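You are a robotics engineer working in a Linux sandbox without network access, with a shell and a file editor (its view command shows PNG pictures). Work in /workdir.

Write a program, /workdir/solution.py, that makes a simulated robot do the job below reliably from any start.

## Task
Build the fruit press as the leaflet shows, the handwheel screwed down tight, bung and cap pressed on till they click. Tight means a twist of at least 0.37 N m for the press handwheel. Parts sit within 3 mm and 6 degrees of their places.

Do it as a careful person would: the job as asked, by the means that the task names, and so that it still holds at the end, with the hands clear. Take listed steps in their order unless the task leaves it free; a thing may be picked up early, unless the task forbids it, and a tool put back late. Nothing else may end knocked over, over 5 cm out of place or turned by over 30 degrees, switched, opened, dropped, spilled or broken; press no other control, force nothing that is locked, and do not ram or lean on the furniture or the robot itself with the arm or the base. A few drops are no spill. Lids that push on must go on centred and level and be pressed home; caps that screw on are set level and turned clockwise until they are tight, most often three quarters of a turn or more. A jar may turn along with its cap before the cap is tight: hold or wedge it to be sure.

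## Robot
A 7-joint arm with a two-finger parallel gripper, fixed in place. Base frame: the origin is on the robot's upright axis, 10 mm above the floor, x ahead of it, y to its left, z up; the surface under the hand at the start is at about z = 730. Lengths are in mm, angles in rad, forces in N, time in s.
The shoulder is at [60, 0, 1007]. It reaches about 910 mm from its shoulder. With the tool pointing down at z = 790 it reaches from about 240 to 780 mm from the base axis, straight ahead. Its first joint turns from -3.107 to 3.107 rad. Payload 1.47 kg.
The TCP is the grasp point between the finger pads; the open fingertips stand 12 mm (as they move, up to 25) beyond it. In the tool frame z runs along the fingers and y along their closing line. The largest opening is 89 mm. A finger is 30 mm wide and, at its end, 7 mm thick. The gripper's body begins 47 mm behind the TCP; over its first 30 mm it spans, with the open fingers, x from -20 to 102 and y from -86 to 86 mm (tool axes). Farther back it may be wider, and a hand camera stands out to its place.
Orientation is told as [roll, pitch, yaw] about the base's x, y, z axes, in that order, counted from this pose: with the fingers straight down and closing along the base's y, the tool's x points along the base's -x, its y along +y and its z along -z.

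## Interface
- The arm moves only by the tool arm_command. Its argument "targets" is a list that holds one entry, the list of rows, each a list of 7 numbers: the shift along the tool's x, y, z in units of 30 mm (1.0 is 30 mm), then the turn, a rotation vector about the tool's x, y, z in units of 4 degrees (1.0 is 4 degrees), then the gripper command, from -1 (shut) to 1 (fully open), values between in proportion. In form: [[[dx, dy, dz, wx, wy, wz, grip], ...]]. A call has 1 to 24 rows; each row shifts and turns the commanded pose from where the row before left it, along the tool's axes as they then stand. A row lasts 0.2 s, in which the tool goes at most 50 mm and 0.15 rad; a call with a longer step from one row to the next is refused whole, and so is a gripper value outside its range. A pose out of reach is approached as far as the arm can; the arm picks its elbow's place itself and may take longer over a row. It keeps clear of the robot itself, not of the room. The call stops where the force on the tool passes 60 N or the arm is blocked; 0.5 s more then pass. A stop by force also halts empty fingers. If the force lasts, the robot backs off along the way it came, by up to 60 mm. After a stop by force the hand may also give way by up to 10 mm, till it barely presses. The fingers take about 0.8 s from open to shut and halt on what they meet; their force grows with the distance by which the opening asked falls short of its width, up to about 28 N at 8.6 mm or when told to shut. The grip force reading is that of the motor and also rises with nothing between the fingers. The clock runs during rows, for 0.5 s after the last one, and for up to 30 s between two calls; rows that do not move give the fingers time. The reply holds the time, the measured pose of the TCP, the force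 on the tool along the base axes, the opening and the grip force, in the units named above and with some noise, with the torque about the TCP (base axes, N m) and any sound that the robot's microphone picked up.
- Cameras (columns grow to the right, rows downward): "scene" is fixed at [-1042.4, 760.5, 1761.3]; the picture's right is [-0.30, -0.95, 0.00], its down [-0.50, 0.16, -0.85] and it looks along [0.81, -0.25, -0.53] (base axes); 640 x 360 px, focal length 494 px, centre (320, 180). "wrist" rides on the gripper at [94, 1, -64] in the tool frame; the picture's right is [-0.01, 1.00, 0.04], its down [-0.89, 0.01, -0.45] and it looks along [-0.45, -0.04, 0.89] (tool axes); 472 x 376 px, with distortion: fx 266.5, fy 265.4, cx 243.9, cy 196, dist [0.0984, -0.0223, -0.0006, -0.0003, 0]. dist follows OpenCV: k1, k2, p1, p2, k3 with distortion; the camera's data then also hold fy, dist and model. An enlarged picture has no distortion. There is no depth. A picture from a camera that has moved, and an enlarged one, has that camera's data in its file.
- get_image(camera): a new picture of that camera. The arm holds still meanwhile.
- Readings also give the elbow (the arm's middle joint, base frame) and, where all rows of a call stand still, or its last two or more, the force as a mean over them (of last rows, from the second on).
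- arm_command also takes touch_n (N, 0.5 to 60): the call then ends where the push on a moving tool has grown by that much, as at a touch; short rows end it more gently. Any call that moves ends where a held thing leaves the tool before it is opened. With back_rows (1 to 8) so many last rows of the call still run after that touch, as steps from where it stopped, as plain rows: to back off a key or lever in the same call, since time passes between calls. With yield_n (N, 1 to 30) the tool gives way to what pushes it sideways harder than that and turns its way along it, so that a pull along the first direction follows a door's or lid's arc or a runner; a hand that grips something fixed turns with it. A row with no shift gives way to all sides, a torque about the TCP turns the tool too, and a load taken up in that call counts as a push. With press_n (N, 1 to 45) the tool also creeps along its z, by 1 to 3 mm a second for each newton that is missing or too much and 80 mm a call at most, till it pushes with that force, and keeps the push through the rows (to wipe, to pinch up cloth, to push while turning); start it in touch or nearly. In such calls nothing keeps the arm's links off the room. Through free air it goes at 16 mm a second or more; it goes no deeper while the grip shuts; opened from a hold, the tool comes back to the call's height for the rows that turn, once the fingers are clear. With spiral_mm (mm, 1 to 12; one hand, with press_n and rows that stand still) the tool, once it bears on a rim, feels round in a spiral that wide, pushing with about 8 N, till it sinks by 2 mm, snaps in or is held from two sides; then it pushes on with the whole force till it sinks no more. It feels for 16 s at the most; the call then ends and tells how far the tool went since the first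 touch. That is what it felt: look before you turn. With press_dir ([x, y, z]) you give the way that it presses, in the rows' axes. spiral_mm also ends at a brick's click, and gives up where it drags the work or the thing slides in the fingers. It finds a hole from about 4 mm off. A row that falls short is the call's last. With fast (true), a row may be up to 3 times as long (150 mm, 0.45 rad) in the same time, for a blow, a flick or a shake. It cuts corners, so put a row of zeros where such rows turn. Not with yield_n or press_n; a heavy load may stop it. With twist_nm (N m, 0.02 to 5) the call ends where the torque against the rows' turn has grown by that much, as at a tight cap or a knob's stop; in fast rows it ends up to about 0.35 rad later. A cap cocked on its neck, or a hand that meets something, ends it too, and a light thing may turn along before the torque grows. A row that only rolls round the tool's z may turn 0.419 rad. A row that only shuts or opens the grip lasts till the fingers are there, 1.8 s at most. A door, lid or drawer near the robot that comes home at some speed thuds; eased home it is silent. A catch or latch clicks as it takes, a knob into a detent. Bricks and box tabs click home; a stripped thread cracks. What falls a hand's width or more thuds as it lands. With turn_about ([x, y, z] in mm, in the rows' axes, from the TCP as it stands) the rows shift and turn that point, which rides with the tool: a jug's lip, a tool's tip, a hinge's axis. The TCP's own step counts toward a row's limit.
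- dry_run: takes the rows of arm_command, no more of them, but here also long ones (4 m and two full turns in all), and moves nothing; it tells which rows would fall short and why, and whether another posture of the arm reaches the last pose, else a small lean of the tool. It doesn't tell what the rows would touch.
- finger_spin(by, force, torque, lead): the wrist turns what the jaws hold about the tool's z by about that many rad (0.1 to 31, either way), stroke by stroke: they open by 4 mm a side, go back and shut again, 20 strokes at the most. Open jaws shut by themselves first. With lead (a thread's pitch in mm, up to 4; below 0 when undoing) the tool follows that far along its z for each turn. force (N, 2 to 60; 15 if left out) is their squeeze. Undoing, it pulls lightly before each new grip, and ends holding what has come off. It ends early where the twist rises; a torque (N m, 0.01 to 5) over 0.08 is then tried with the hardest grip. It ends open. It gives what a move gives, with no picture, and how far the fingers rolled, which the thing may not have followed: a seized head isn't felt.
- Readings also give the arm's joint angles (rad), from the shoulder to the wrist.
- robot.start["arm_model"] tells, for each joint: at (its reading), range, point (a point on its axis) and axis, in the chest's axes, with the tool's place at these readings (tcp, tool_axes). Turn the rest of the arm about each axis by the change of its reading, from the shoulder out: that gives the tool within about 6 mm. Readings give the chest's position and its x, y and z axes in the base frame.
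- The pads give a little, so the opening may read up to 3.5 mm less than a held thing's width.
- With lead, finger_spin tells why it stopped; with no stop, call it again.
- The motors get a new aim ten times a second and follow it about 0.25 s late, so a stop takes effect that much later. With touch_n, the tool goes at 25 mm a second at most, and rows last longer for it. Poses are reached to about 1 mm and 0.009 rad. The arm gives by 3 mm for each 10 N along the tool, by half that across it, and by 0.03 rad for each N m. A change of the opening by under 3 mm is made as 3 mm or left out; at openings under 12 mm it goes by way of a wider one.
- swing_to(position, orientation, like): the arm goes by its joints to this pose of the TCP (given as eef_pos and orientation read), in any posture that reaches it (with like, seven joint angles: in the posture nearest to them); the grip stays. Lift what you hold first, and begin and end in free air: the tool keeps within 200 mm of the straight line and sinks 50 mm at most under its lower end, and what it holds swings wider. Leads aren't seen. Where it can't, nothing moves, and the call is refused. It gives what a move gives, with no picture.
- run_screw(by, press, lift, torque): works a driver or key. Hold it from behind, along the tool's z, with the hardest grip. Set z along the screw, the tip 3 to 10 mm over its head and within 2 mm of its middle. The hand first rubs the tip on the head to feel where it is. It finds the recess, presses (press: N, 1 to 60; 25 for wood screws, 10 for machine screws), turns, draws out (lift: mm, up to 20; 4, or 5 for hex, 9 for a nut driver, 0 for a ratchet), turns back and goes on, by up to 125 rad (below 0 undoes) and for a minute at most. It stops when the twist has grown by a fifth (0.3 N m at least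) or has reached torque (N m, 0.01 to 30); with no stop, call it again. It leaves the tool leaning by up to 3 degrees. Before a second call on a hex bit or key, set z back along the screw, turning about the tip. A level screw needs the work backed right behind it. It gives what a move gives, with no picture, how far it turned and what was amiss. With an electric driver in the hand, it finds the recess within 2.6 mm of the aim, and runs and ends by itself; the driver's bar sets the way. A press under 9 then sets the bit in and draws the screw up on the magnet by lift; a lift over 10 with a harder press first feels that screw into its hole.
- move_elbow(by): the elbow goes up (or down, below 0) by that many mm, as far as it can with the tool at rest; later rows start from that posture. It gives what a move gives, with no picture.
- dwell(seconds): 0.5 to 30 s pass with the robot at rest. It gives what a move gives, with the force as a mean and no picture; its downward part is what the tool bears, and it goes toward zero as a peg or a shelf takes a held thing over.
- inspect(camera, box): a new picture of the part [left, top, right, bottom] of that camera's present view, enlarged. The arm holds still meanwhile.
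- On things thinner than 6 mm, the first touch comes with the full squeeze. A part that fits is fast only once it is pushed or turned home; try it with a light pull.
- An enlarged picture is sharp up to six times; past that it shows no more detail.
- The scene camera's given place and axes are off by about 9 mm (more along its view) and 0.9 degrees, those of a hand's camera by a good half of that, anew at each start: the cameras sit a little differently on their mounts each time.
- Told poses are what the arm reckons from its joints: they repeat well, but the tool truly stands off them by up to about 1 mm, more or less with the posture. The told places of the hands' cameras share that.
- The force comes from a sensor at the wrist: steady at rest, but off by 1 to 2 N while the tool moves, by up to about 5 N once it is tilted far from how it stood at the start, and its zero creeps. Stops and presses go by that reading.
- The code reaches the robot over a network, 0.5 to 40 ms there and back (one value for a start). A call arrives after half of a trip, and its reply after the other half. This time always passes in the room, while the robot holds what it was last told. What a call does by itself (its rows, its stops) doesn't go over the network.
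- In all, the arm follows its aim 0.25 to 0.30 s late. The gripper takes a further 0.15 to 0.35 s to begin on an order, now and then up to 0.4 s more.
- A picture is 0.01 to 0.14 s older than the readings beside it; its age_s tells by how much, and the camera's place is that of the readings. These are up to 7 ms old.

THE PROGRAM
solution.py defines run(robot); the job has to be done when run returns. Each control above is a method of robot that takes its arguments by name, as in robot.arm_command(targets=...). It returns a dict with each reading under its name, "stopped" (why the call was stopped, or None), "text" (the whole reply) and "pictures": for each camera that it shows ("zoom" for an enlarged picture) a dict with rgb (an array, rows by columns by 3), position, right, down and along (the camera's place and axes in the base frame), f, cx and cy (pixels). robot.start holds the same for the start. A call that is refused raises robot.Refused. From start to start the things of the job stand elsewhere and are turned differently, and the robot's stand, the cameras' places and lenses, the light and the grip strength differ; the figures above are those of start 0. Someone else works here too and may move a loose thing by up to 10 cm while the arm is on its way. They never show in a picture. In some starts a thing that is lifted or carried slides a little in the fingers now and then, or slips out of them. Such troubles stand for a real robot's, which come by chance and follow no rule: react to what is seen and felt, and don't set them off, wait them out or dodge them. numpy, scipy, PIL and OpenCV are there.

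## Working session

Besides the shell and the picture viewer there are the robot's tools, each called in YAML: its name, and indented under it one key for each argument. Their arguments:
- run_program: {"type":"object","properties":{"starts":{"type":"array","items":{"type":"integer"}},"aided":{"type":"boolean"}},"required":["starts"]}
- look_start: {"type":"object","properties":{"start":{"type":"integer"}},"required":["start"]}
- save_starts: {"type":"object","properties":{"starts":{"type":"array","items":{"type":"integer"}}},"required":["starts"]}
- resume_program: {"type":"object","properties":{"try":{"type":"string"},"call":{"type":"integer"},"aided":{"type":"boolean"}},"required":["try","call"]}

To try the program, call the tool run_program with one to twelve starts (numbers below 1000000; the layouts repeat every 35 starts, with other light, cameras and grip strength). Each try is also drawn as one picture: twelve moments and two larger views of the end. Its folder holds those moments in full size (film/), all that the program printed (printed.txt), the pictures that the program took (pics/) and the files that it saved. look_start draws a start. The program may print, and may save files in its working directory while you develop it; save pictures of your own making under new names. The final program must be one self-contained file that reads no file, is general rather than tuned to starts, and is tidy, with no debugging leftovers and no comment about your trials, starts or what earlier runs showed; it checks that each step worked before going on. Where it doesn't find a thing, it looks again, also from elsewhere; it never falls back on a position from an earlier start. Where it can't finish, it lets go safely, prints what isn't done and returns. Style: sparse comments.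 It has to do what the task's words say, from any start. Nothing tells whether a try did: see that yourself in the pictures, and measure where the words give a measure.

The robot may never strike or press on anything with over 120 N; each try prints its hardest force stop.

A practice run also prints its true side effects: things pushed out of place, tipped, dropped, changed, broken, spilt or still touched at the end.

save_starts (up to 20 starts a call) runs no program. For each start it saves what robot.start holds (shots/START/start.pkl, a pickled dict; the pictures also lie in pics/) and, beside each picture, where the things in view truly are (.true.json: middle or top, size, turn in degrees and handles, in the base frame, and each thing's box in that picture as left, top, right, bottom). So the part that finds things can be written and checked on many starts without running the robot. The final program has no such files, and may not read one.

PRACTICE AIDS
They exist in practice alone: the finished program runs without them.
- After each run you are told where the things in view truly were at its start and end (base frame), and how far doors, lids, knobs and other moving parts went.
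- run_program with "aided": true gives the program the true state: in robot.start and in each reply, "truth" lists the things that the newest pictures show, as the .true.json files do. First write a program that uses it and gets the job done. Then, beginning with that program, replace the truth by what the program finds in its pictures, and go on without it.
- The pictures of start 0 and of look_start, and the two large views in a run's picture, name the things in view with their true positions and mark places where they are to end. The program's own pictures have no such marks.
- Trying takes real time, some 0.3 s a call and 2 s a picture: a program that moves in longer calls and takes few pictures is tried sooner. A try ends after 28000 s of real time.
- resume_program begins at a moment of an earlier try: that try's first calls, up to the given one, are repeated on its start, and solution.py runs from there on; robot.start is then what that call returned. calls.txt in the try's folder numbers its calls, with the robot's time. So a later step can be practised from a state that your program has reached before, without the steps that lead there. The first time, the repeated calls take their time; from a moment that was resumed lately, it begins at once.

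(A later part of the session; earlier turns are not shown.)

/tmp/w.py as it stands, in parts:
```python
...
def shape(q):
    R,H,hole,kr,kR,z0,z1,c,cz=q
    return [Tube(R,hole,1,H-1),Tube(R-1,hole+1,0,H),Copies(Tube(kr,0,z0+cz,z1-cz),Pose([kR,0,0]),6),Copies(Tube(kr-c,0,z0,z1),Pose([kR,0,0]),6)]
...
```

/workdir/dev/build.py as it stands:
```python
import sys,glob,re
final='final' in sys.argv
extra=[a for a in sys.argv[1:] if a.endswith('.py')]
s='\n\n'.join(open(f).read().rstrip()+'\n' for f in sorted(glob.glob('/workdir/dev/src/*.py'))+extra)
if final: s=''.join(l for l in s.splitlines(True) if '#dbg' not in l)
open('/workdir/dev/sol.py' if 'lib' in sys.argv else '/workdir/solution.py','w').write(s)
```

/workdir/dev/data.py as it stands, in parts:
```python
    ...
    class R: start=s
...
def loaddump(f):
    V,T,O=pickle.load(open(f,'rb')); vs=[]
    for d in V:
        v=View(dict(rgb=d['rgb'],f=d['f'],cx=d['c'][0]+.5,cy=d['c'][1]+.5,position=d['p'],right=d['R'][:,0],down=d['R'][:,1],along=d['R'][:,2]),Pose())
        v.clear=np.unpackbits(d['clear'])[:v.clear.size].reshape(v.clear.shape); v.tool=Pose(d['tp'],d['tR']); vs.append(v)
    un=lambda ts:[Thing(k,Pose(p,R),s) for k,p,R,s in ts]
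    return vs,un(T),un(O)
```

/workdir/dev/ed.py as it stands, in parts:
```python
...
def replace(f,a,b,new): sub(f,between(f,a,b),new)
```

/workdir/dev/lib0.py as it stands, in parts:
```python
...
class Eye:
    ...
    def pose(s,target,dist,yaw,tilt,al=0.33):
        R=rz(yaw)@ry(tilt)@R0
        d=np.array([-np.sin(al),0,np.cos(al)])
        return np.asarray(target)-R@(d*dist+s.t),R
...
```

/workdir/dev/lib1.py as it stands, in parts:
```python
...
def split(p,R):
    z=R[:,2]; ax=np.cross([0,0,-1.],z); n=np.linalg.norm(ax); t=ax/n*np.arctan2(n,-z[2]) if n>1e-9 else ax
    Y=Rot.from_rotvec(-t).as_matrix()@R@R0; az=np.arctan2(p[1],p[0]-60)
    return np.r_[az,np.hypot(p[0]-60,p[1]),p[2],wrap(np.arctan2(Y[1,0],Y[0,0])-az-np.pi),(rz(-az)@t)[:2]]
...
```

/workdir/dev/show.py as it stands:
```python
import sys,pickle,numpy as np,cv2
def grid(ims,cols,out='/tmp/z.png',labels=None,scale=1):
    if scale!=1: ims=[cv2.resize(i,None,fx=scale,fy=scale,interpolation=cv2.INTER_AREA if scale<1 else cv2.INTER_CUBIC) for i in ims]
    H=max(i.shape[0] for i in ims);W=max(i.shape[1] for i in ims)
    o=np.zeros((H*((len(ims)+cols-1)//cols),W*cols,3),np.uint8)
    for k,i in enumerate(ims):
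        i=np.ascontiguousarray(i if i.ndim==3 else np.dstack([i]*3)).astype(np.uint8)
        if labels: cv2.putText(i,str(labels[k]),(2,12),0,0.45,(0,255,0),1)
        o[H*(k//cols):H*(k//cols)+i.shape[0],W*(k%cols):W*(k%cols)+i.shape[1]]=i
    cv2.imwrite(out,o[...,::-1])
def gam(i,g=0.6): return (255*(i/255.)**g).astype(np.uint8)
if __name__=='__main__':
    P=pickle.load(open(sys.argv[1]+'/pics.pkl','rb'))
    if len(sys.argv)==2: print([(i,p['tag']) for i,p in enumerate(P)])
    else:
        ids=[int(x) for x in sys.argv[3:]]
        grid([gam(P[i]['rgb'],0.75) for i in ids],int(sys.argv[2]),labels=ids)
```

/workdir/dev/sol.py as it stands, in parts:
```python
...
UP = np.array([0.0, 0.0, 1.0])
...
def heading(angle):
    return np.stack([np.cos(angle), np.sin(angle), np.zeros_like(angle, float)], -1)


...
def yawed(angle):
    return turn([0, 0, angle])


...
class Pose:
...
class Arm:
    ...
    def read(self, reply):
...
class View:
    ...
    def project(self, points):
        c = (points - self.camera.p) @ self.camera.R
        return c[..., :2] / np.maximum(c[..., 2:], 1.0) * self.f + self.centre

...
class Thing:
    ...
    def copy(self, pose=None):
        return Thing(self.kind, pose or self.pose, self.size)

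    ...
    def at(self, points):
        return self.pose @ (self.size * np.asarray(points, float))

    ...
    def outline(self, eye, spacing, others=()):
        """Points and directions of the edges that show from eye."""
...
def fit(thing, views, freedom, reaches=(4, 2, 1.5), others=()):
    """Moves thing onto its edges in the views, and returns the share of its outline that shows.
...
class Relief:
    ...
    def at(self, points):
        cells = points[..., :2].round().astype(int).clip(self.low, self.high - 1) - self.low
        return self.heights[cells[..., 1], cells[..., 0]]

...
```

```bash
cd /workdir
awk '/^stave [0-9]+\.[0-9]$/{f=1} /^hoop [0-9]+\.[0-9]$/{f=0} f' runs/054_start45/printed.txt | grep  "^stave\|lower\|probe\|look_for\|work\|down\|dry" | cut -c1-110; ls runs/054_start45/*.pkl | xargs -n1 basename | grep "end\|peek\|near" | tr '\n' ' '; cat dev/dv.py
```

```text
stave 203.6
   probe [0. 0. 0.] False [ 0.   0.2 -6.5] [0.9 0.1 0. ]
   lower 0.4 [ 1.1 -0.9  0.5]
stave 227.2
   probe [0. 0. 0.] False [ 0.4 -0.  -6.7] [0.2 0.  0.4]
   lower 0.7 [ 0.7 -0.1  0.5]
stave 251.2
   probe [0. 0. 0.] False [-0.  -0.  -5.8] [ 0.3 -0.1  0.2]
   lower 0.8 [ 0.2 -0.2  1. ]
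stave 276.9
stave: it slipped out of the fingers
   dry (row 1: the arm can't take that pose from this posture; short by 31.0 mm and 0.122 rad; another posture
   dry (row 1: the arm can't take that pose from this posture; short by 22.0 mm and 0.122 rad; another posture
   dry (row 1: the arm can't take that pose from this posture; short by 12.0 mm and 0.122 rad; another posture
   look_for stave 0.58 [680.1 126.4 790.1] [-19.9  10.1  22.8] tilt 97 low 29.3
stave: the hand cannot get at the stave
   look_for stave 0.53 [678.  129.3 798. ] [-2.2  2.9 30.8] tilt 90 low 45.8
   down [ 0.6 -0.3  1.7]
   look_for stave 0.63 [ 554.  -196.9  750.6] [  0.4   0.1 -16.7] tilt 90 low -2.2
   down [-0.2  0.2  0.5]
   look_for stave 0.53 [ 552.7 -197.6  788.8] [-0.9 -0.5 21.5] tilt 1 low -1.1
   probe [0. 0. 0.] False [-0.3 -0.1 -6.1] [0.4 0.  0.2]
   lower -1.5 [-0.3 -0.5  3.3]
stave 579.4
   probe [0. 0. 0.] True [ 0.1 -0.3 -2.1] [-1.6 -1.   5.5]
   probe [0. 0. 0.] False [-0.   0.  -6.3] [ 0.3 -0.2  0.3]
   lower 0.4 [ 0.  -0.3  0.7]
stave 615.4
   probe [0. 0. 0.] False [ 0.2  0.2 -6.5] [ 0.5 -0.2  0.1]
   lower 0.6 [ 0.2 -0.3  0.9]
stave 641.4
   probe [0. 0. 0.] False [ 0.6  0.4 -6.6] [ 0.4 -0.1 -0.2]
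   lower 0.7 [ 0.2 -0.2  0.8]
stave 665.5
   probe [0. 0. 0.] False [ 0.3 -0.  -7.2] [0.2 0.2 0.2]
   lower 0.8 [ 0.  -0.3  0.6]
stave 689.8
   probe [0. 0. 0.] False [-0.3  0.1 -7. ] [ 0.3 -0.2  0. ]
   lower 0.8 [ 0.4 -0.4  0.1]
stave 715.4
   probe [0. 0. 0.] False [ 0.4  0.5 -7.3] [ 0.3 -0.1  0. ]
   lower 0.9 [ 0.4 -0.4  0.7]
d022_near_stave.pkl d024_near_stave.pkl d028_near_stave.pkl d032_near_stave.pkl d060_peek_stave.pkl d062_peek_stave.pkl d064_peek_stave.pkl d066_peek_stave.pkl d068_peek_stave.pkl d070_peek_stave.pkl d072_peek_stave.pkl d074_peek_stave.pkl d076_peek_stave.pkl d078_peek_stave.pkl d080_peek_stave.pkl d082_peek_stave.pkl d084_peek_stave.pkl d086_peek_stave.pkl d088_peek_stave.pkl d091_near_pressingplate.pkl d096_peek_stave.pkl d113_end_base.pkl d114_end_base.pkl # dv.py run cols scale pattern...
from data import *
ims=[];L=[]
for pat in sys.argv[4:]:
    for f in sorted(glob.glob(f'/workdir/runs/{sys.argv[1]}/d*{pat}*.pkl')):
        V,T,O=loaddump(f)
        for v in V:
            v.rgb=v.rgb.copy(); v.rgb[...,2][v.clear==0]|=64
            ims.append(overlay(v,T,float(sys.argv[3]),O)); L.append(f.split('/')[-1][:-4])
grid(ims,int(sys.argv[2]),labels=L)
```

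```bash
cd /workdir/dev; python3 - <<'EOF'
from data import *
ims=[]
for f in ('d113_end_base','d114_end_base','d096_peek_stave','d060_peek_stave'):
    V,T,O=loaddump(f'/workdir/runs/054_start45/{f}.pkl'); ims.append(cv2.resize(V[0].rgb,(700,700),interpolation=cv2.INTER_CUBIC)); print(V[0].rgb.shape, V[0].project(np.array([703,113,823.]))*700/V[0].rgb.shape[1])
cv2.imwrite('/tmp/z.png',np.vstack([np.hstack(ims[:2]),np.hstack(ims[2:])])[...,::-1])
EOF
```

```text
(376, 472, 3) [431.9 387.8]
(376, 472, 3) [439.  180.6]
(376, 472, 3) [471.  147.4]
(376, 472, 3) [468.9 149.8]
```

View /tmp/z.png

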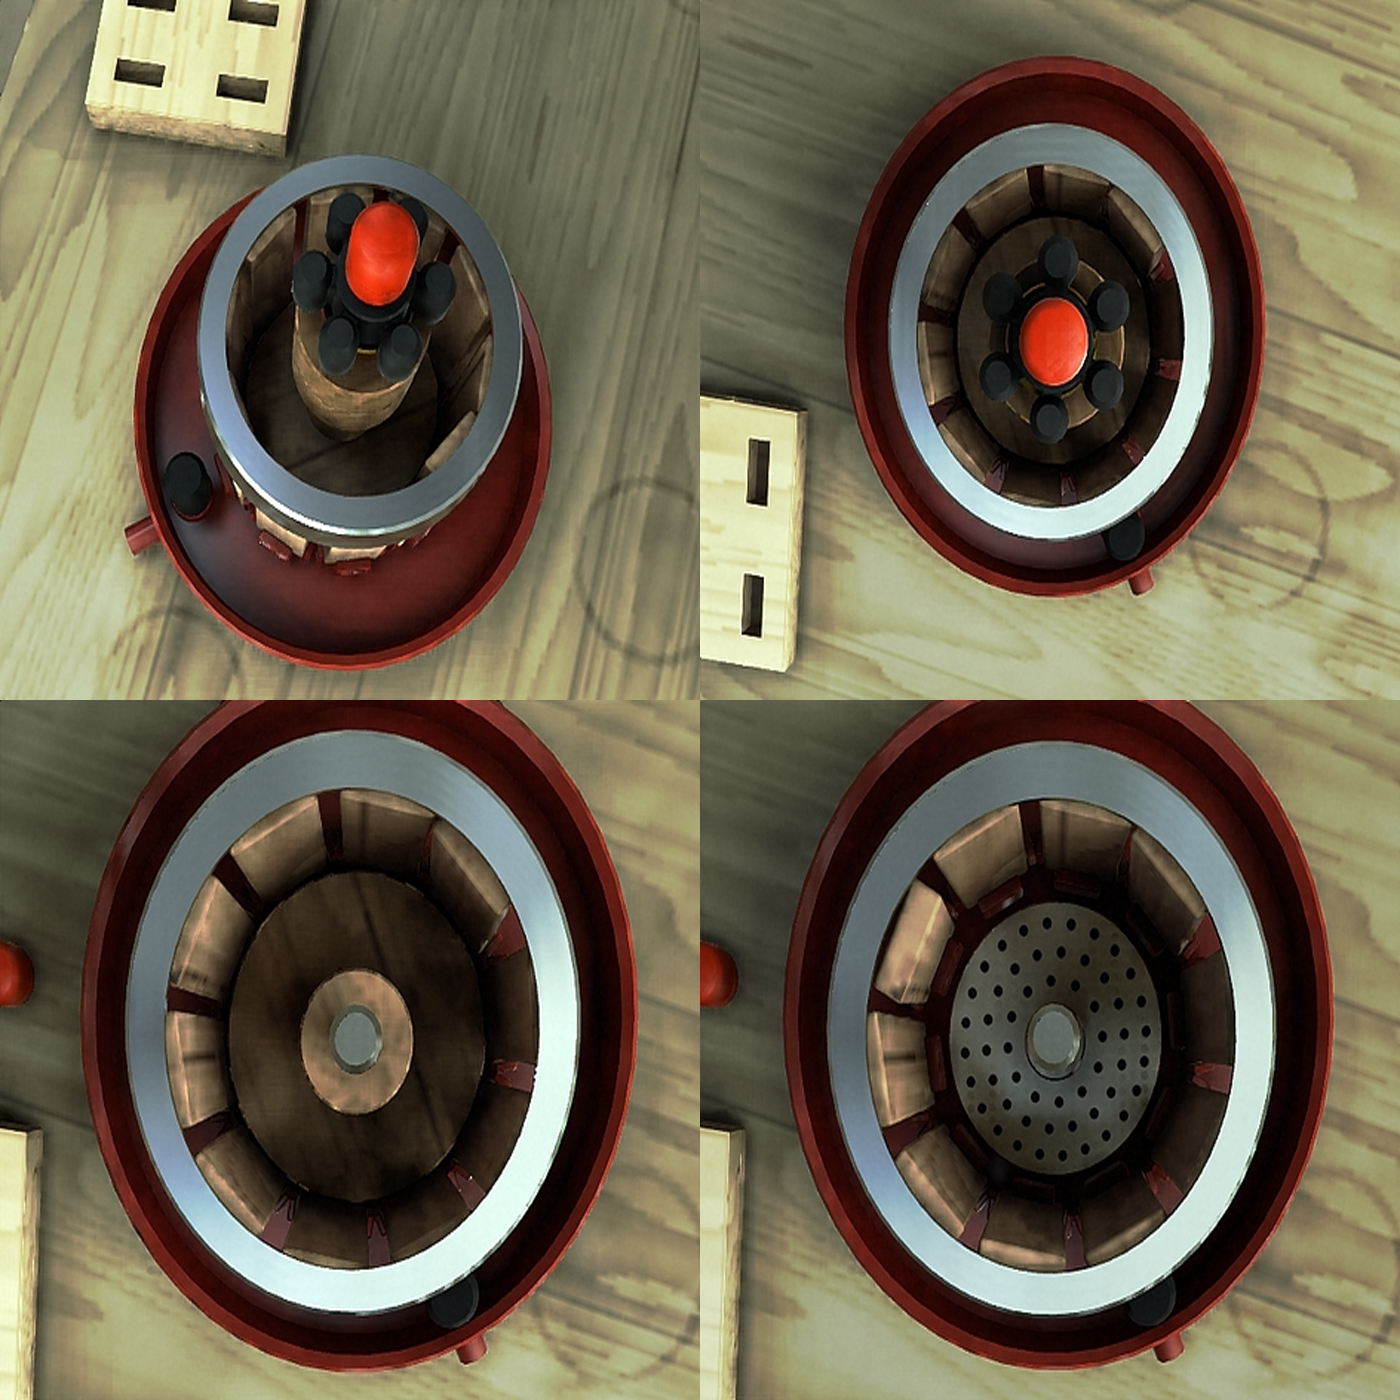

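```bash
cd /workdir; awk '/^stave 276.9/{f=1} /^stave 615/{f=0} f' runs/054_start45/printed.txt | grep -v "identify\|dry\|untwist" | cut -c1-130; ls runs/054_start45/*.pkl | xargs -n1 basename | sed -n 28,44p | tr '\n' ' '
```

```text
stave 276.9
   plan 1.3 [  0.6 552.6 849.4  -0.6  -0.2  -0.4] [  0.2 644.1 875.1   0.8   0.3  -0.3]
   check stave 0.68 [-0.5  0.3  0.3] yaw 0.4 tilt 0.1 s 1.005 
   grip w 9.5 of 9.5 [-0.3 -0.8  0.3] [ 0.4 -0.4  0.3]
   STOPPED 291.0 stopped in row 15: the held thing left the tool; the commanded pose is now the measured on [693.8 107.6 985.9] ['
   heard thud 291.0
stave: it slipped out of the fingers
   look_for stave 0.58 [680.1 126.4 790.1] [-19.9  10.1  22.8] tilt 97 low 29.3
stave: the hand cannot get at the stave
   look_for stave 0.53 [678.  129.3 798. ] [-2.2  2.9 30.8] tilt 90 low 45.8
   plan 8.3 [  0.2 658.4 822.2  -2.5  -0.1   0.1] [ -0.4 501.2 775.9  -0.4  -0.   -0.1]
   check stave 0.68 [ 0.1 -0.9  0.3] yaw 0.2 tilt 89.8 s 1.006 twin 0.68
   grip w 26.8 of 26.1 [ 0.5 -0.1  0.4] [ 0.4 -0.3 -0. ]
   hold 0.80 foot [-0.3  0.1 -4.6] turn [ 0.  -3.3 -0. ] s 0.998
   down [ 0.6 -0.3  1.7]
   look_for stave 0.63 [ 554.  -196.9  750.6] [  0.4   0.1 -16.7] tilt 90 low -2.2
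   plan 5.8 [ -0.4 532.3 779.8  -0.4   0.3   0.5] [ -0.4 528.2 790.9   1.5   1.   -0.1]
   check stave 0.64 [ 1.  -0.8 -0.4] yaw 0.2 tilt 89.8 s 0.998 twin 0.67
   grip w 26.8 of 26.1 [0.7 0.6 0.4] [ 0.3 -0.4  0.2]
   hold 0.48 foot [ 1.   0.2 -0.6] turn [-0.  -0.2 -0. ] s 0.996
   down [-0.2  0.2  0.5]
   look_for stave 0.53 [ 552.7 -197.6  788.8] [-0.9 -0.5 21.5] tilt 1 low -1.1
   plan 1.7 [ -0.4 520.3 843.4  -0.2  -0.1  -0.4] [  0.2 644.1 875.1   0.8   0.3  -0.3]
   check stave 0.71 [0.6 0.2 0.1] yaw 1.0 tilt 0.9 s 1.002 
   grip w 9.5 of 9.5 [0.3 0.3 0.1] [ 0.1 -0.3  0.5]
   hold 0.66 foot [ 1.4  0.6 -0.3] turn [0.1 0.7 0.1] s 0.997
   base 0.49 [ 0.1 -0.   0.1] -0.01
   probe [0. 0. 0.] False [-0.3 -0.1 -6.1] [0.4 0.  0.2]
   lower -1.5 [-0.3 -0.5  3.3]
stave 579.4
   plan 1.3 [  0.6 625.5 849.4  -0.6  -0.2  -0.4] [  0.2 666.  875.1   1.4   0.4  -0.1]
   check stave 0.71 [-0.7  0.4 -0.5] yaw 0.4 tilt 0.2 s 0.992 
   grip w 9.5 of 9.5 [-0.2  0.5 -0.5] [ 0.4 -0.2  0.2]
   hold 0.69 foot [ 0.4  0.5 -0.3] turn [0.1 0.1 0.1] s 0.998
   base 0.48 [-0.2 -0.1  0.1] -0.02
   probe [0. 0. 0.] True [ 0.1 -0.3 -2.1] [-1.6 -1.   5.5]
   hold 0.77 foot [ 0.4  0.4 -0.3] turn [0.1 0.2 0.1] s 0.996
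   base 0.47 [ 0.1 -0.1  0.1] -0.01
   probe [0. 0. 0.] False [-0.   0.  -6.3] [ 0.3 -0.2  0.3]
   lower 0.4 [ 0.  -0.3  0.7]
d028_near_stave.pkl d029_check_stave.pkl d030_hold_stave.pkl d031_look_stave.pkl d032_near_stave.pkl d033_check_stave.pkl d034_hold_stave.pkl d035_base_base.pkl d036_check_stave.pkl d037_hold_stave.pkl d038_base_base.pkl d039_hold_stave.pkl d040_base_base.pkl d041_check_stave.pkl d042_hold_stave.pkl d043_base_base.pkl d044_check_stave.pkl 
```

```bash
cd /workdir/dev; python3 dv.py 054_start45 3 1.1 033_ 034_ 038_ 040_ 043_ 058_
```

```text
(no output)
```

View /tmp/z.png

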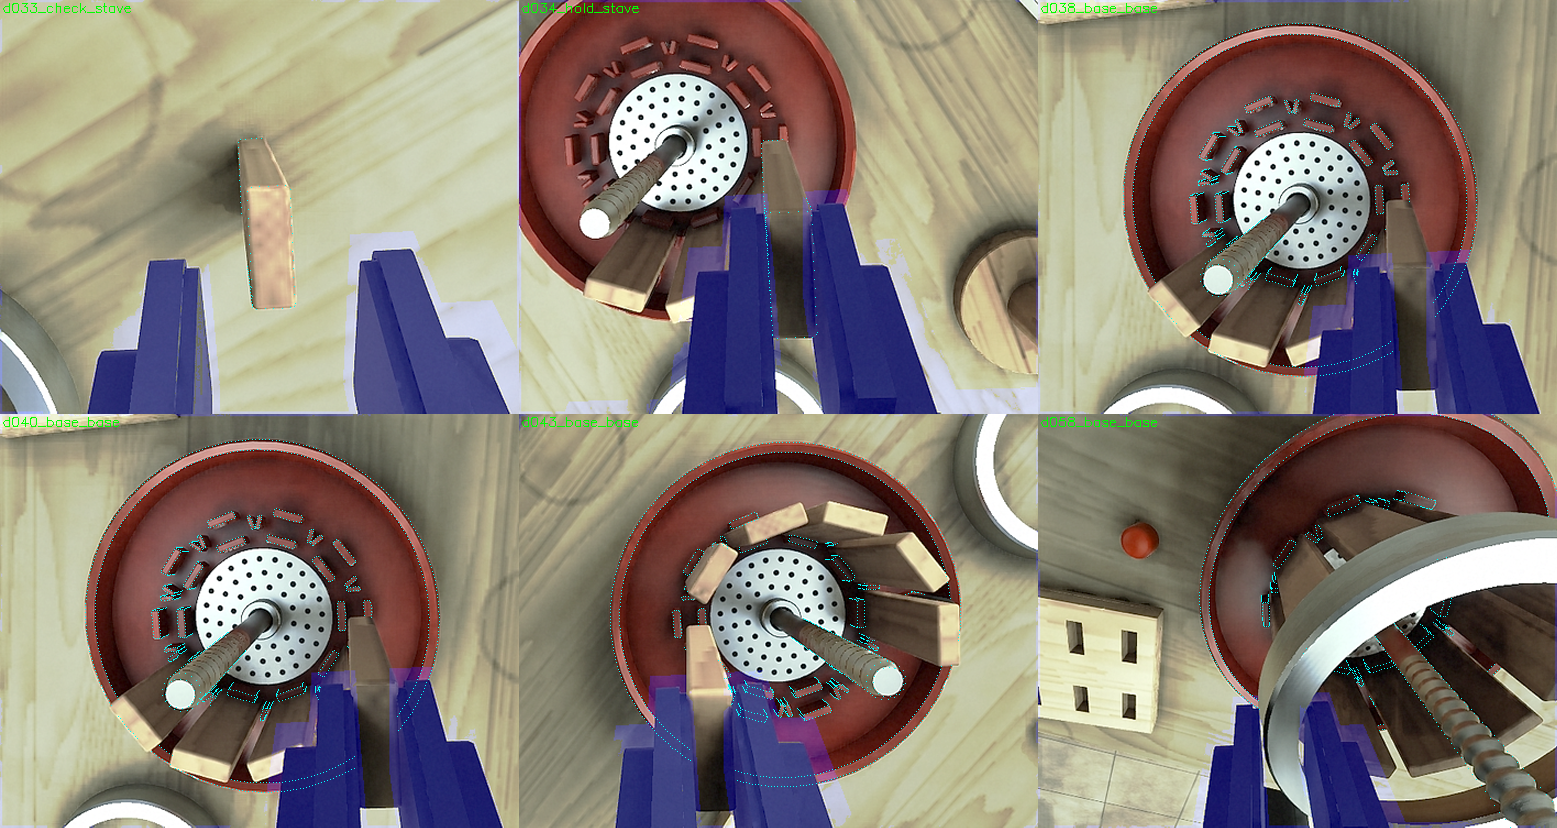

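```bash
cd /workdir; ls runs/054_start45 | grep -v "^d[0-9]\|^s[0-9]"; cd dev; sed -n 1,60p data.py | cut -c1-220 | grep -A8 "def loaddump"; cat > sl.py <<'EOF'
from data import *
def leans(V,base,hoop,extra=()):
    s=base.size; S=[Thing('stave',Pose(base.at(57*heading(a)+34*UP),base.pose.R@yawed(a)),s) for a in np.arange(10)*np.pi/5]; out=[]
    for t in S:
        seen=t.copy(); x,y,z=t.pose.R.T
        sup=fit(seen,V,np.array([np.r_[0,0,0,.03*x,0],np.r_[0,0,0,.02*y,0]]),(4,2,1.5),[hoop,base,*extra]+[o for o in S if o is not t])
        out.append(np.r_[(seen.middle-t.middle)@t.pose.R[:,:2],sup])
    return np.array(out)
for r in sys.argv[1:]:
  for d in sorted(glob.glob('/workdir/runs/'+r)):
    F=sorted(glob.glob(d+'/d*peek*.pkl'))
    for f in F[:1]+F[-1:]:
        V,T,O=loaddump(f); n=int(f.split('/d')[-1][:3]); _,(base,),_=loaddump(d+'/d%03d_base_base.pkl'%(n-1))
        L=leans(V,base,T[-1],[o for o in O if o.kind=='pressing plate']); print(d[14:],n,'rad',L[:,0].round(0).astype(int),'tan',L[:,1],'%.2f'%L[:,2].min())
EOF
python3 sl.py '054*' '051*' '049*'
```

```text
calls.txt
film
film.png
pics
printed.txt
solution.py
054_start35 47 rad [0 2 2 2 1 1 0 1 1 0] tan [ 0.3 -0.1  0.  -0.1 -0.2  0.  -0.6 -0.2 -0.   0. ] 0.42
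054_start35 133 rad [ 2  2  2  2 -1  0  0  1  1  1] tan [ 0.2  0.  -0.1 -0.3 -0.2 -0.   0.4  0.1  0.   0. ] 0.23
054_start36 52 rad [0 1 2 2 0 0 0 1 1 1] tan [-0.3  0.1  0.1 -0.2 -0.2  0.  -0.1  0.3 -0.3 -0.1] 0.45
054_start36 61 rad [0 1 2 2 0 0 1 1 1 1] tan [-0.2  0.2  0.1 -0.1 -0.3 -0.1 -0.   0.2 -0.1  0.1] 0.45
054_start37 45 rad [ 0  0  0  0  0  0  0 -1 -1  0] tan [-0.2  0.   0.   0.1 -0.5 -0.1 -0.1 -0.3 -0.2 -0.1] 0.10
054_start37 66 rad [1 1 1 1 0 1 1 0 0 1] tan [ 0.  -0.1  0.  -0.  -0.1 -0.1 -0.1 -0.3 -0.1  0. ] 0.45
054_start39 53 rad [ 2  2  1  1  0  0  0 -1  0  0] tan [ 0.1  0.  -0.2  0.1 -0.3  0.   0.4  0.5  0.3  0.2] 0.41
054_start39 62 rad [ 0  1  1  1  0 -1  1  0  0  0] tan [ 0.2  0.6 -0.3  0.  -0.3  0.2 -0.3  0.7  0.5 -0.4] 0.25
054_start40 49 rad [ 0  1  2  0  0  0  1  1  0 -1] tan [-0.5  0.   0.1 -0.3 -0.2 -0.4  0.1 -0.2  0.  -0.2] 0.34
054_start40 60 rad [0 2 1 1 0 1 1 1 0 0] tan [-0.4  0.1  0.1 -0.  -0.4  0.2  0.  -0.2  0.4 -0.2] 0.19
054_start41 49 rad [ 0  0 -1  0  0  0  0  0  0  0] tan [-0.2 -0.7 -0.5 -0.  -0.3 -0.3 -0.2 -0.4  0.1 -0.1] 0.32
054_start41 63 rad [1 0 0 2 2 0 0 1 1 1] tan [ 0.1  0.5 -0.3 -0.2  0.  -0.5 -0.3 -0.3 -0.2 -0.1] 0.41
054_start42 56 rad [0 1 0 0 1 0 0 0 0 0] tan [ 0.2 -0.2 -0.1 -0.1 -0.   0.1 -0.3 -1.  -0.   0.3] 0.46
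054_start42 75 rad [0 0 2 1 1 0 0 0 0 1] tan [ 0.1  0.1  0.1  0.1 -0.   0.4 -1.1  0.1  0.   0.2] 0.39
054_start43 43 rad [2 1 1 1 0 0 1 0 0 0] tan [-0.1  0.1  0.2  0.2 -0.1  0.1 -0.  -0.2  0.1  0.2] 0.57
054_start43 60 rad [2 1 1 1 0 0 1 0 0 0] tan [ 0.1  0.1  0.1 -0.   1.3  0.1  0.   0.   0.2  0.3] 0.44
054_start44 75 rad [0 0 0 1 0 0 0 0 1 0] tan [-0.3 -0.4  0.3  0.2 -0.4  0.1  0.2  0.2 -0.2  0.2] 0.16
054_start44 96 rad [ 2  1  1  2  0  0  1  2  1 -1] tan [-0.3 -0.4  0.3  0.  -0.3 -0.   0.1 -0.   0.8  0.6] 0.33
054_start45 60 rad [0 1 1 0 1 0 1 0 0 0] tan [-0.1  0.1 -0.1  0.4  0.1  0.  -0.  -0.1  0.2 -0. ] 0.55
054_start45 96 rad [1 1 1 1 0 0 0 0 0 2] tan [ 0.2 -0.4 -0.2  0.1 -0.1  0.1  0.2 -0.2  0.  -0.2] 0.40
051_start12 50 rad [2 0 1 1 1 1 0 0 0 2] tan [ 0.5  0.4  0.4  0.2 -0.2 -0.  -0.4  0.  -0.1 -0.1] 0.49
051_start12 59 rad [1 0 1 1 1 1 0 0 1 1] tan [ 0.2  0.   0.1  0.1 -0.1 -0.1 -0.1  0.4  0.1  0.1] 0.40
051_start14 60 rad [ 0  1  2  2  0 -1  1  1  0  0] tan [-0.4 -0.   0.1  0.1  0.2  0.4 -0.1 -0.2  0.   0.4] 0.40
051_start14 77 rad [1 1 1 2 0 0 0 1 1 1] tan [ 0.   0.1  0.1  0.1 -0.   0.2 -0.3 -0.1  0.1 -0.2] 0.40
051_start3 49 rad [ 0  0  0  0  0 -1  0  0  0  1] tan [-0.2  0.2  0.3 -0.4 -0.4 -0.2  0.  -0.   0.  -0.2] 0.52
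051_start3 60 rad [1 1 1 1 0 0 1 2 2 0] tan [ 0.3  0.2  0.   0.1 -0.2 -0.  -0.1 -0.1 -0.  -0.1] 0.41
049_start0 53 rad [2 0 2 0 0 1 1 1 1 1] tan [ 0.3 -0.1 -0.1  0.2 -0.6  0.4 -0.7  0.2 -0.2  0.1] 0.38
049_start0 67 rad [2 2 1 1 1 0 1 2 0 1] tan [ 0.   0.3 -0.  -0.1 -0.3 -1.1 -0.3  0.1  0.1  1.1] 0.54
049_start15 54 rad [ 0  0  0  0  0  0 -1  0  0  0] tan [ 0.2  0.1  0.4  0.1  0.4  0.  -0.3  0.2  0.   0.2] 0.09
049_start15 60 rad [0 0 0 0 2 2 0 0 0 1] tan [ 0.1  0.   0.   0.1  0.   0.2 -0.  -0.1 -0.2 -0.1] 0.11
049_start2 45 rad [ 2  0  0  0 -1  0  0  0 -2  1] tan [-0.2  0.  -0.3  0.2  1.3  0.  -0.  -0.  -0.1 -0. ] 0.58
049_start2 67 rad [ 1  0  0  0  0  0  0  0 -1  1] tan [ 0.1 -0.  -0.5 -0.2  0.   0.  -0.  -0.2 -0.2 -0.1] 0.45
049_start27 47 rad [-1  0 -1  0  0  2  0  0  0  0] tan [ 0.2 -1.6 -0.2  0.   0.2 -1.   0.2  0.1  0.2  0.1] 0.15
049_start27 53 rad [1 1 1 1 1 0 0 0 2 2] tan [-0.3 -0.1 -0.2  0.3  0.   0.2  0.2  0.2 -0.3 -0.4] 0.40
049_start29 55 rad [ 0  0  1  1  1  1  1  0  0 -1] tan [ 0.2  0.4  0.  -0.1 -0.  -0.1  0.  -0.3 -0.2 -0.1] 0.51
049_start29 57 rad [1 0 1 1 2 2 0 0 0 0] tan [ 0.   0.6  0.2 -0.1  0.1  0.1 -0.4 -0.3 -0.  -0.1] 0.51
049_start3 53 rad [0 0 1 2 0 0 0 0 1 1] tan [ 0.1 -0.1 -0.2 -0.  -0.1 -0.  -0.2 -0.   0.1  0.1] 0.52
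049_start3 69 rad [2 2 1 1 0 0 1 2 2 0] tan [ 0.   0.1  0.1  0.3  0.   0.3 -0.1 -0.2 -0.1 -0.2] 0.46
049_start34 47 rad [0 1 0 0 0 1 0 0 0 0] tan [ 0.3 -0.1  0.   0.1  0.1  0.2 -0.2  0.1  0.1  0.3] 0.36
049_start34 53 rad [0 0 1 2 2 0 0 0 1 0] tan [ 0.1  0.3 -0.1  0.1 -0.  -0.1 -0.4 -0.1  0.1  0.3] 0.50
049_start7 47 rad [0 0 0 0 0 1 0 0 1 0] tan [ 0.9  0.9 -0.1 -0.   0.1  0.  -0.3 -0.4  0.2 -0.1] 0.11
049_start7 53 rad [ 0  0  0  2  1  1 -1  0  1  1] tan [ 0.5 -0.2 -0.  -0.   0.   0.1  0.6 -0.3 -0.3  0. ] 0.42
049_start8 57 rad [1 1 0 1 0 1 0 1 0 0] tan [-0.   0.1 -0.2 -0.4 -0.4 -0.2  0.2 -1.2  0.2  0.4] 0.54
049_start8 63 rad [0 2 1 1 0 0 0 1 0 0] tan [ 0.1 -0.   0.  -0.3 -0.3 -0.3 -0.6 -0.1  0.   0.5] 0.25
```

```bash
cd /workdir/dev; cat > sl.py <<'EOF'
from data import *
ims=[]
for r in sys.argv[1:]:
  for d in sorted(glob.glob('/workdir/runs/'+r)):
    F=sorted(glob.glob(d+'/d*peek*.pkl'))
    for f in F[-1:]:
        V,T,O=loaddump(f); n=int(f.split('/d')[-1][:3]); _,(base,),_=loaddump(d+'/d%03d_base_base.pkl'%(n-1))
        y,z=np.meshgrid(np.arange(-16.9,16.9,.25),np.arange(128,85,-.7))
        P=np.hstack([base.at(np.dstack([0*y+52.3,y,z])@yawed(-a)) for a in np.arange(10)*np.pi/5])
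        im=cv2.remap(V[0].rgb,V[0].project(P).astype(np.float32),None,cv2.INTER_CUBIC); im=np.uint8(255*(im/255.)**.6)
        for k in range(10):
            for e in(-14,14): im[-8:,int(k*y.shape[1]+(e+16.9)*4)]=(0,255,255)
        cv2.putText(im,d[15:].replace('start',''),(25,45),0,.5,(255,255,255)); ims.append(im)
cv2.imwrite('/tmp/z.png',np.vstack(ims)[...,::-1])
EOF
python3 sl.py '054*' '051*' '049*'
```

```text
(no output)
```

View /tmp/z.png

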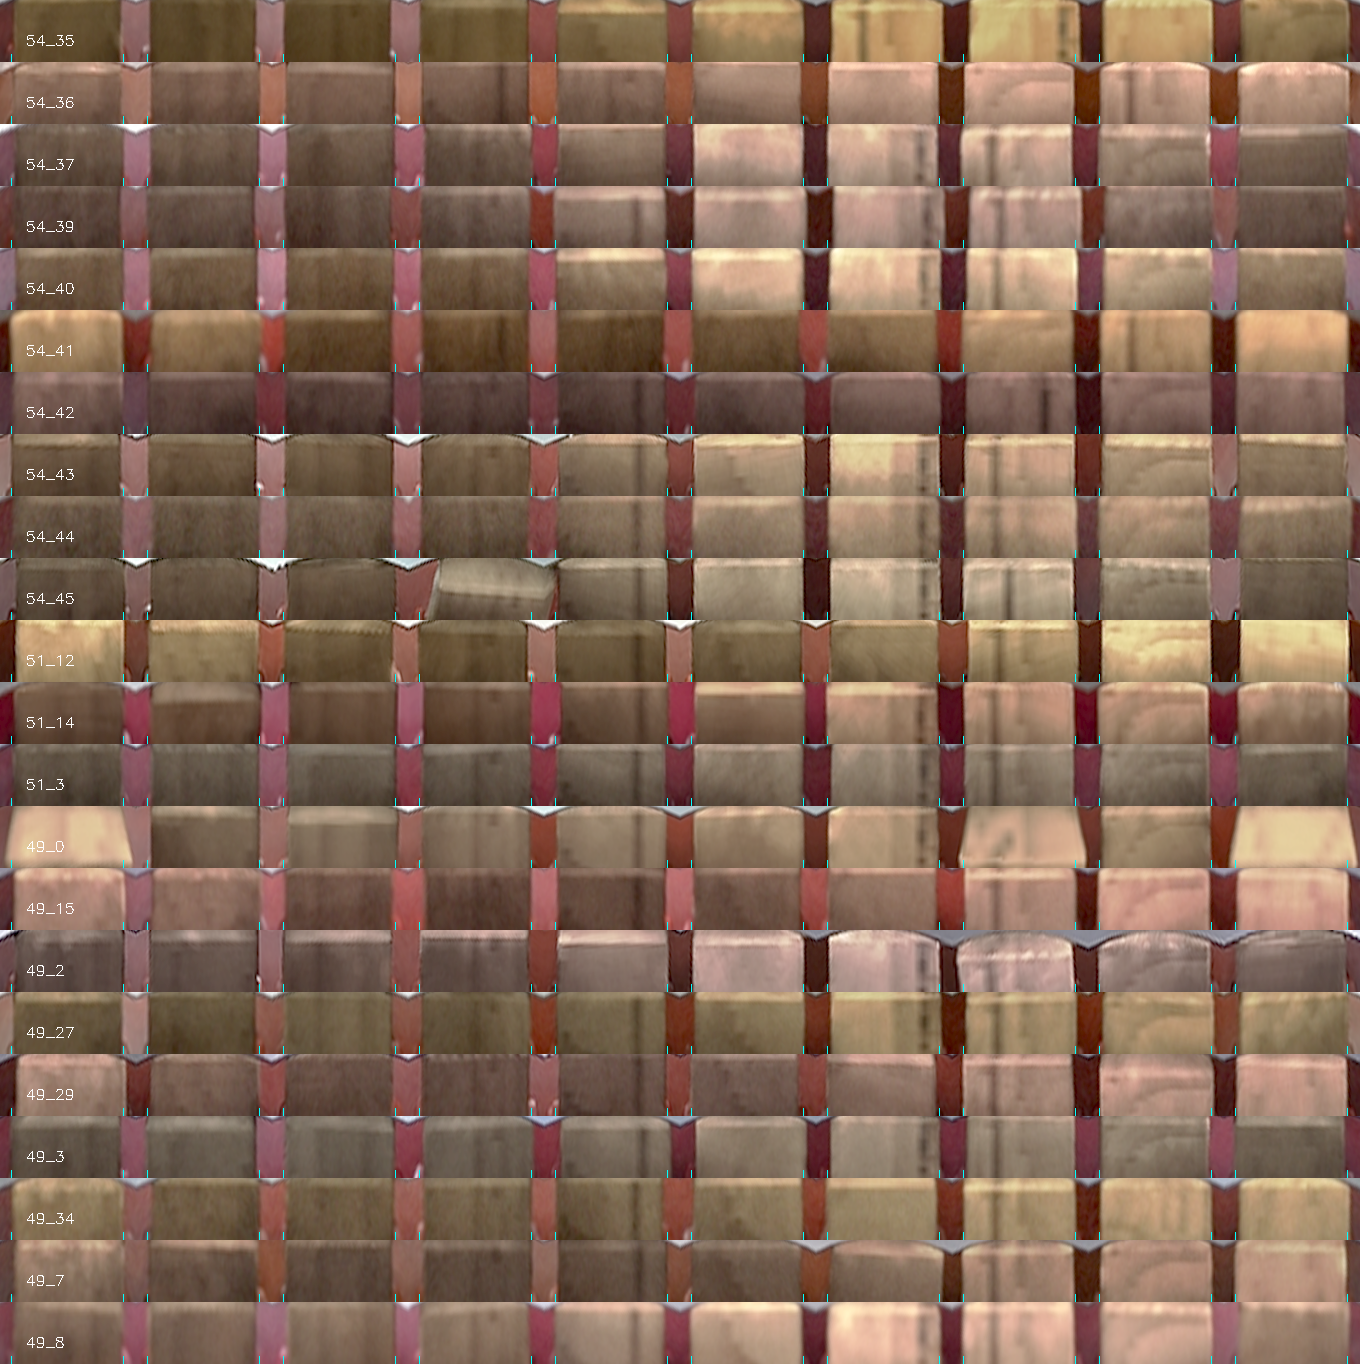

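```bash
cd /workdir; python3 - <<'EOF'
import glob,re
for f in sorted(glob.glob('runs/05[24]*/printed.txt')):
    T=re.split(r'\n(?=[a-z]+ \d+\.\d\n)',open(f).read()); k=0
    for t in T:
        if t.startswith('stave'):
            if 'slipped' in t or 'DROP' in t: print(f[5:16],k,[re.sub(' +',' ',x) for x in re.findall(r'(?:probe .*?\] |lower )(.*)',t)])
            k+=1
import collections
L=[(float(a),float(b)) for f in glob.glob('runs/054*/printed.txt') for t in re.split(r'\n(?=[a-z]+ \d+\.\d\n)',open(f).read()) if t.startswith('stave') and 'slipped' not in t for a,b in re.findall(r'lower (\S+) \[.* (\S+) *\]',t)[:1]]
print(sorted(a for a,b in L)); print(sorted(b for a,b in L))
EOF
```

```text
052_start19 3 ['False [ 0.3 0. -7.2] [ 0.9 0. -0.1]', '0.2 [0.7 0.1 0.4]']
052_start19 4 ['False [ 0.6 0.2 -5.8] [1. 0.3 0.1]', '0.7 [ 1.1 -0.1 0.5]']
052_start19 5 ['False [ 0.8 0.2 -6.7] [ 1.2 -0.2 0.3]', '0.4 [ 1.3 -0.6 0.7]']
052_start20 3 ['False [ 0.4 0.4 -5.7] [-0.2 -0.3 0. ]', '0.5 [ 0.1 -0.2 0.6]']
052_start20 4 ['False [ 0.1 0.5 -6.9] [-0.2 -0.4 0. ]', '0.5 [-0.1 -0.4 0.6]']
052_start20 5 ['False [ 0.2 -0.1 -6.7] [ 0.7 -0.5 -0.1]', '0.7 [0.8 0. 0.6]']
052_start21 3 ['False [ 0.8 0.1 -6.5] [-0.1 0.3 0.3]', '0.7 [ 0.1 -0.2 0.7]']
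052_start21 4 ['False [ 0.4 0.2 -7.7] [-0.4 -0.3 0.3]', '0.7 [-0.4 -0.2 0.8]']
052_start21 5 ['False [ 0.5 -0.6 -6.9] [-0.3 0.1 0.5]', '0.8 [-0.7 -0.4 1.2]']
052_start22 1 ['False [ 0. 0.4 -6.6] [ 0.3 0.5 -0.6]', '0.7 [0.1 0.1 0.3]']
052_start22 2 ['False [-0.3 -0. -6.7] [-0.2 0. -0.2]', '0.9 [-0.9 0.4 0.5]']
052_start22 3 ['False [ 0.4 -0.1 -6.5] [-0.7 0.7 -0.1]', '2.0 [-0.8 1.2 0.9]']
054_start42 7 ['False [ 0.4 0.3 -7.1] [-0.4 0.4 -0.2]', '0.7 [-0.3 0.1 0.7]']
054_start44 1 ['False [ 0.3 0.2 -6.3] [ 0.2 -0.6 0.3]', '0.2 [ 0.1 -0.8 0.6]']
054_start44 3 ['False [-0.2 -0.2 -6.3] [0.9 1.5 0.7]', '0.3 [0.2 0. 0.8]']
054_start45 3 ['False [-0.3 -0.1 -6.1] [0.4 0. 0.2]', '-1.5 [-0.3 -0.5 3.3]']
[-0.4, -0.3, 0.2, 0.3, 0.3, 0.4, 0.4, 0.4, 0.4, 0.4, 0.5, 0.5, 0.5, 0.5, 0.5, 0.5, 0.5, 0.5, 0.6, 0.6, 0.6, 0.6, 0.6, 0.6, 0.6, 0.6, 0.6, 0.6, 0.7, 0.7, 0.7, 0.7, 0.7, 0.7, 0.7, 0.7, 0.7, 0.7, 0.7, 0.7, 0.7, 0.7, 0.8, 0.8, 0.8, 0.8, 0.8, 0.8, 0.8, 0.8, 0.8, 0.8, 0.8, 0.8, 0.8, 0.8, 0.9, 0.9, 0.9, 0.9, 0.9, 0.9, 0.9, 0.9, 0.9, 0.9, 0.9, 1.0, 1.0, 1.0, 1.0, 1.0, 1.1, 1.1, 1.1, 1.1, 1.1, 1.2, 1.2, 1.2, 1.2, 1.2, 1.2, 1.2, 1.3, 1.3, 1.3, 1.4, 1.4, 1.8, 1.8, 2.6, 2.8, 3.2, 3.2, 4.4]
[-0.3, -0.2, -0.2, -0.1, -0.1, -0.1, -0.1, -0.1, 0.0, 0.0, 0.0, 0.0, 0.0, 0.0, 0.0, 0.0, 0.1, 0.1, 0.1, 0.2, 0.2, 0.2, 0.2, 0.2, 0.2, 0.3, 0.3, 0.3, 0.3, 0.3, 0.3, 0.4, 0.4, 0.4, 0.4, 0.5, 0.5, 0.5, 0.5, 0.5, 0.5, 0.5, 0.5, 0.5, 0.5, 0.5, 0.6, 0.6, 0.6, 0.6, 0.6, 0.6, 0.6, 0.6, 0.6, 0.6, 0.7, 0.7, 0.7, 0.7, 0.7, 0.7, 0.7, 0.7, 0.7, 0.8, 0.8, 0.8, 0.8, 0.8, 0.8, 0.8, 0.8, 0.9, 0.9, 0.9, 0.9, 0.9, 0.9, 0.9, 0.9, 0.9, 0.9, 1.0, 1.0, 1.0, 1.0, 1.0, 1.0, 1.0, 1.0, 1.1, 1.2, 1.2, 1.3, 1.4]
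```

```bash
cd /workdir/dev; python3 - <<'EOF'
from data import *
ims=[]
for n in (38,43,46,49,52,55):
    V,(base,),O=loaddump('/workdir/runs/054_start45/d%03d_base_base.pkl'%n); v=V[0]; s=base.size
    S=[Thing('stave',Pose(base.at(57*heading(a)+34*UP),base.pose.R@yawed(a)),s) for a in np.arange(2,5)*np.pi/5]
    im=cv2.resize(np.uint8(255*(v.rgb/255.)**.7),None,fx=3,fy=3,interpolation=cv2.INTER_CUBIC)
    for t in S:
        for p in (v.project(t.outline(v.camera.p,1.5)[0])+.5)*3: cv2.circle(im,tuple(p.astype(int)),1,(0,255,255),-1)
    c=(v.project(S[1].at([0,0,60]))*3).astype(int); im=np.pad(im,((250,250),(250,250),(0,0))); ims.append(im[c[1]+30:c[1]+470,c[0]+30:c[0]+470])
cv2.imwrite('/tmp/z.png',np.vstack([np.hstack(ims[:3]),np.hstack(ims[3:])])[...,::-1])
EOF
```

```text
(no output)
```

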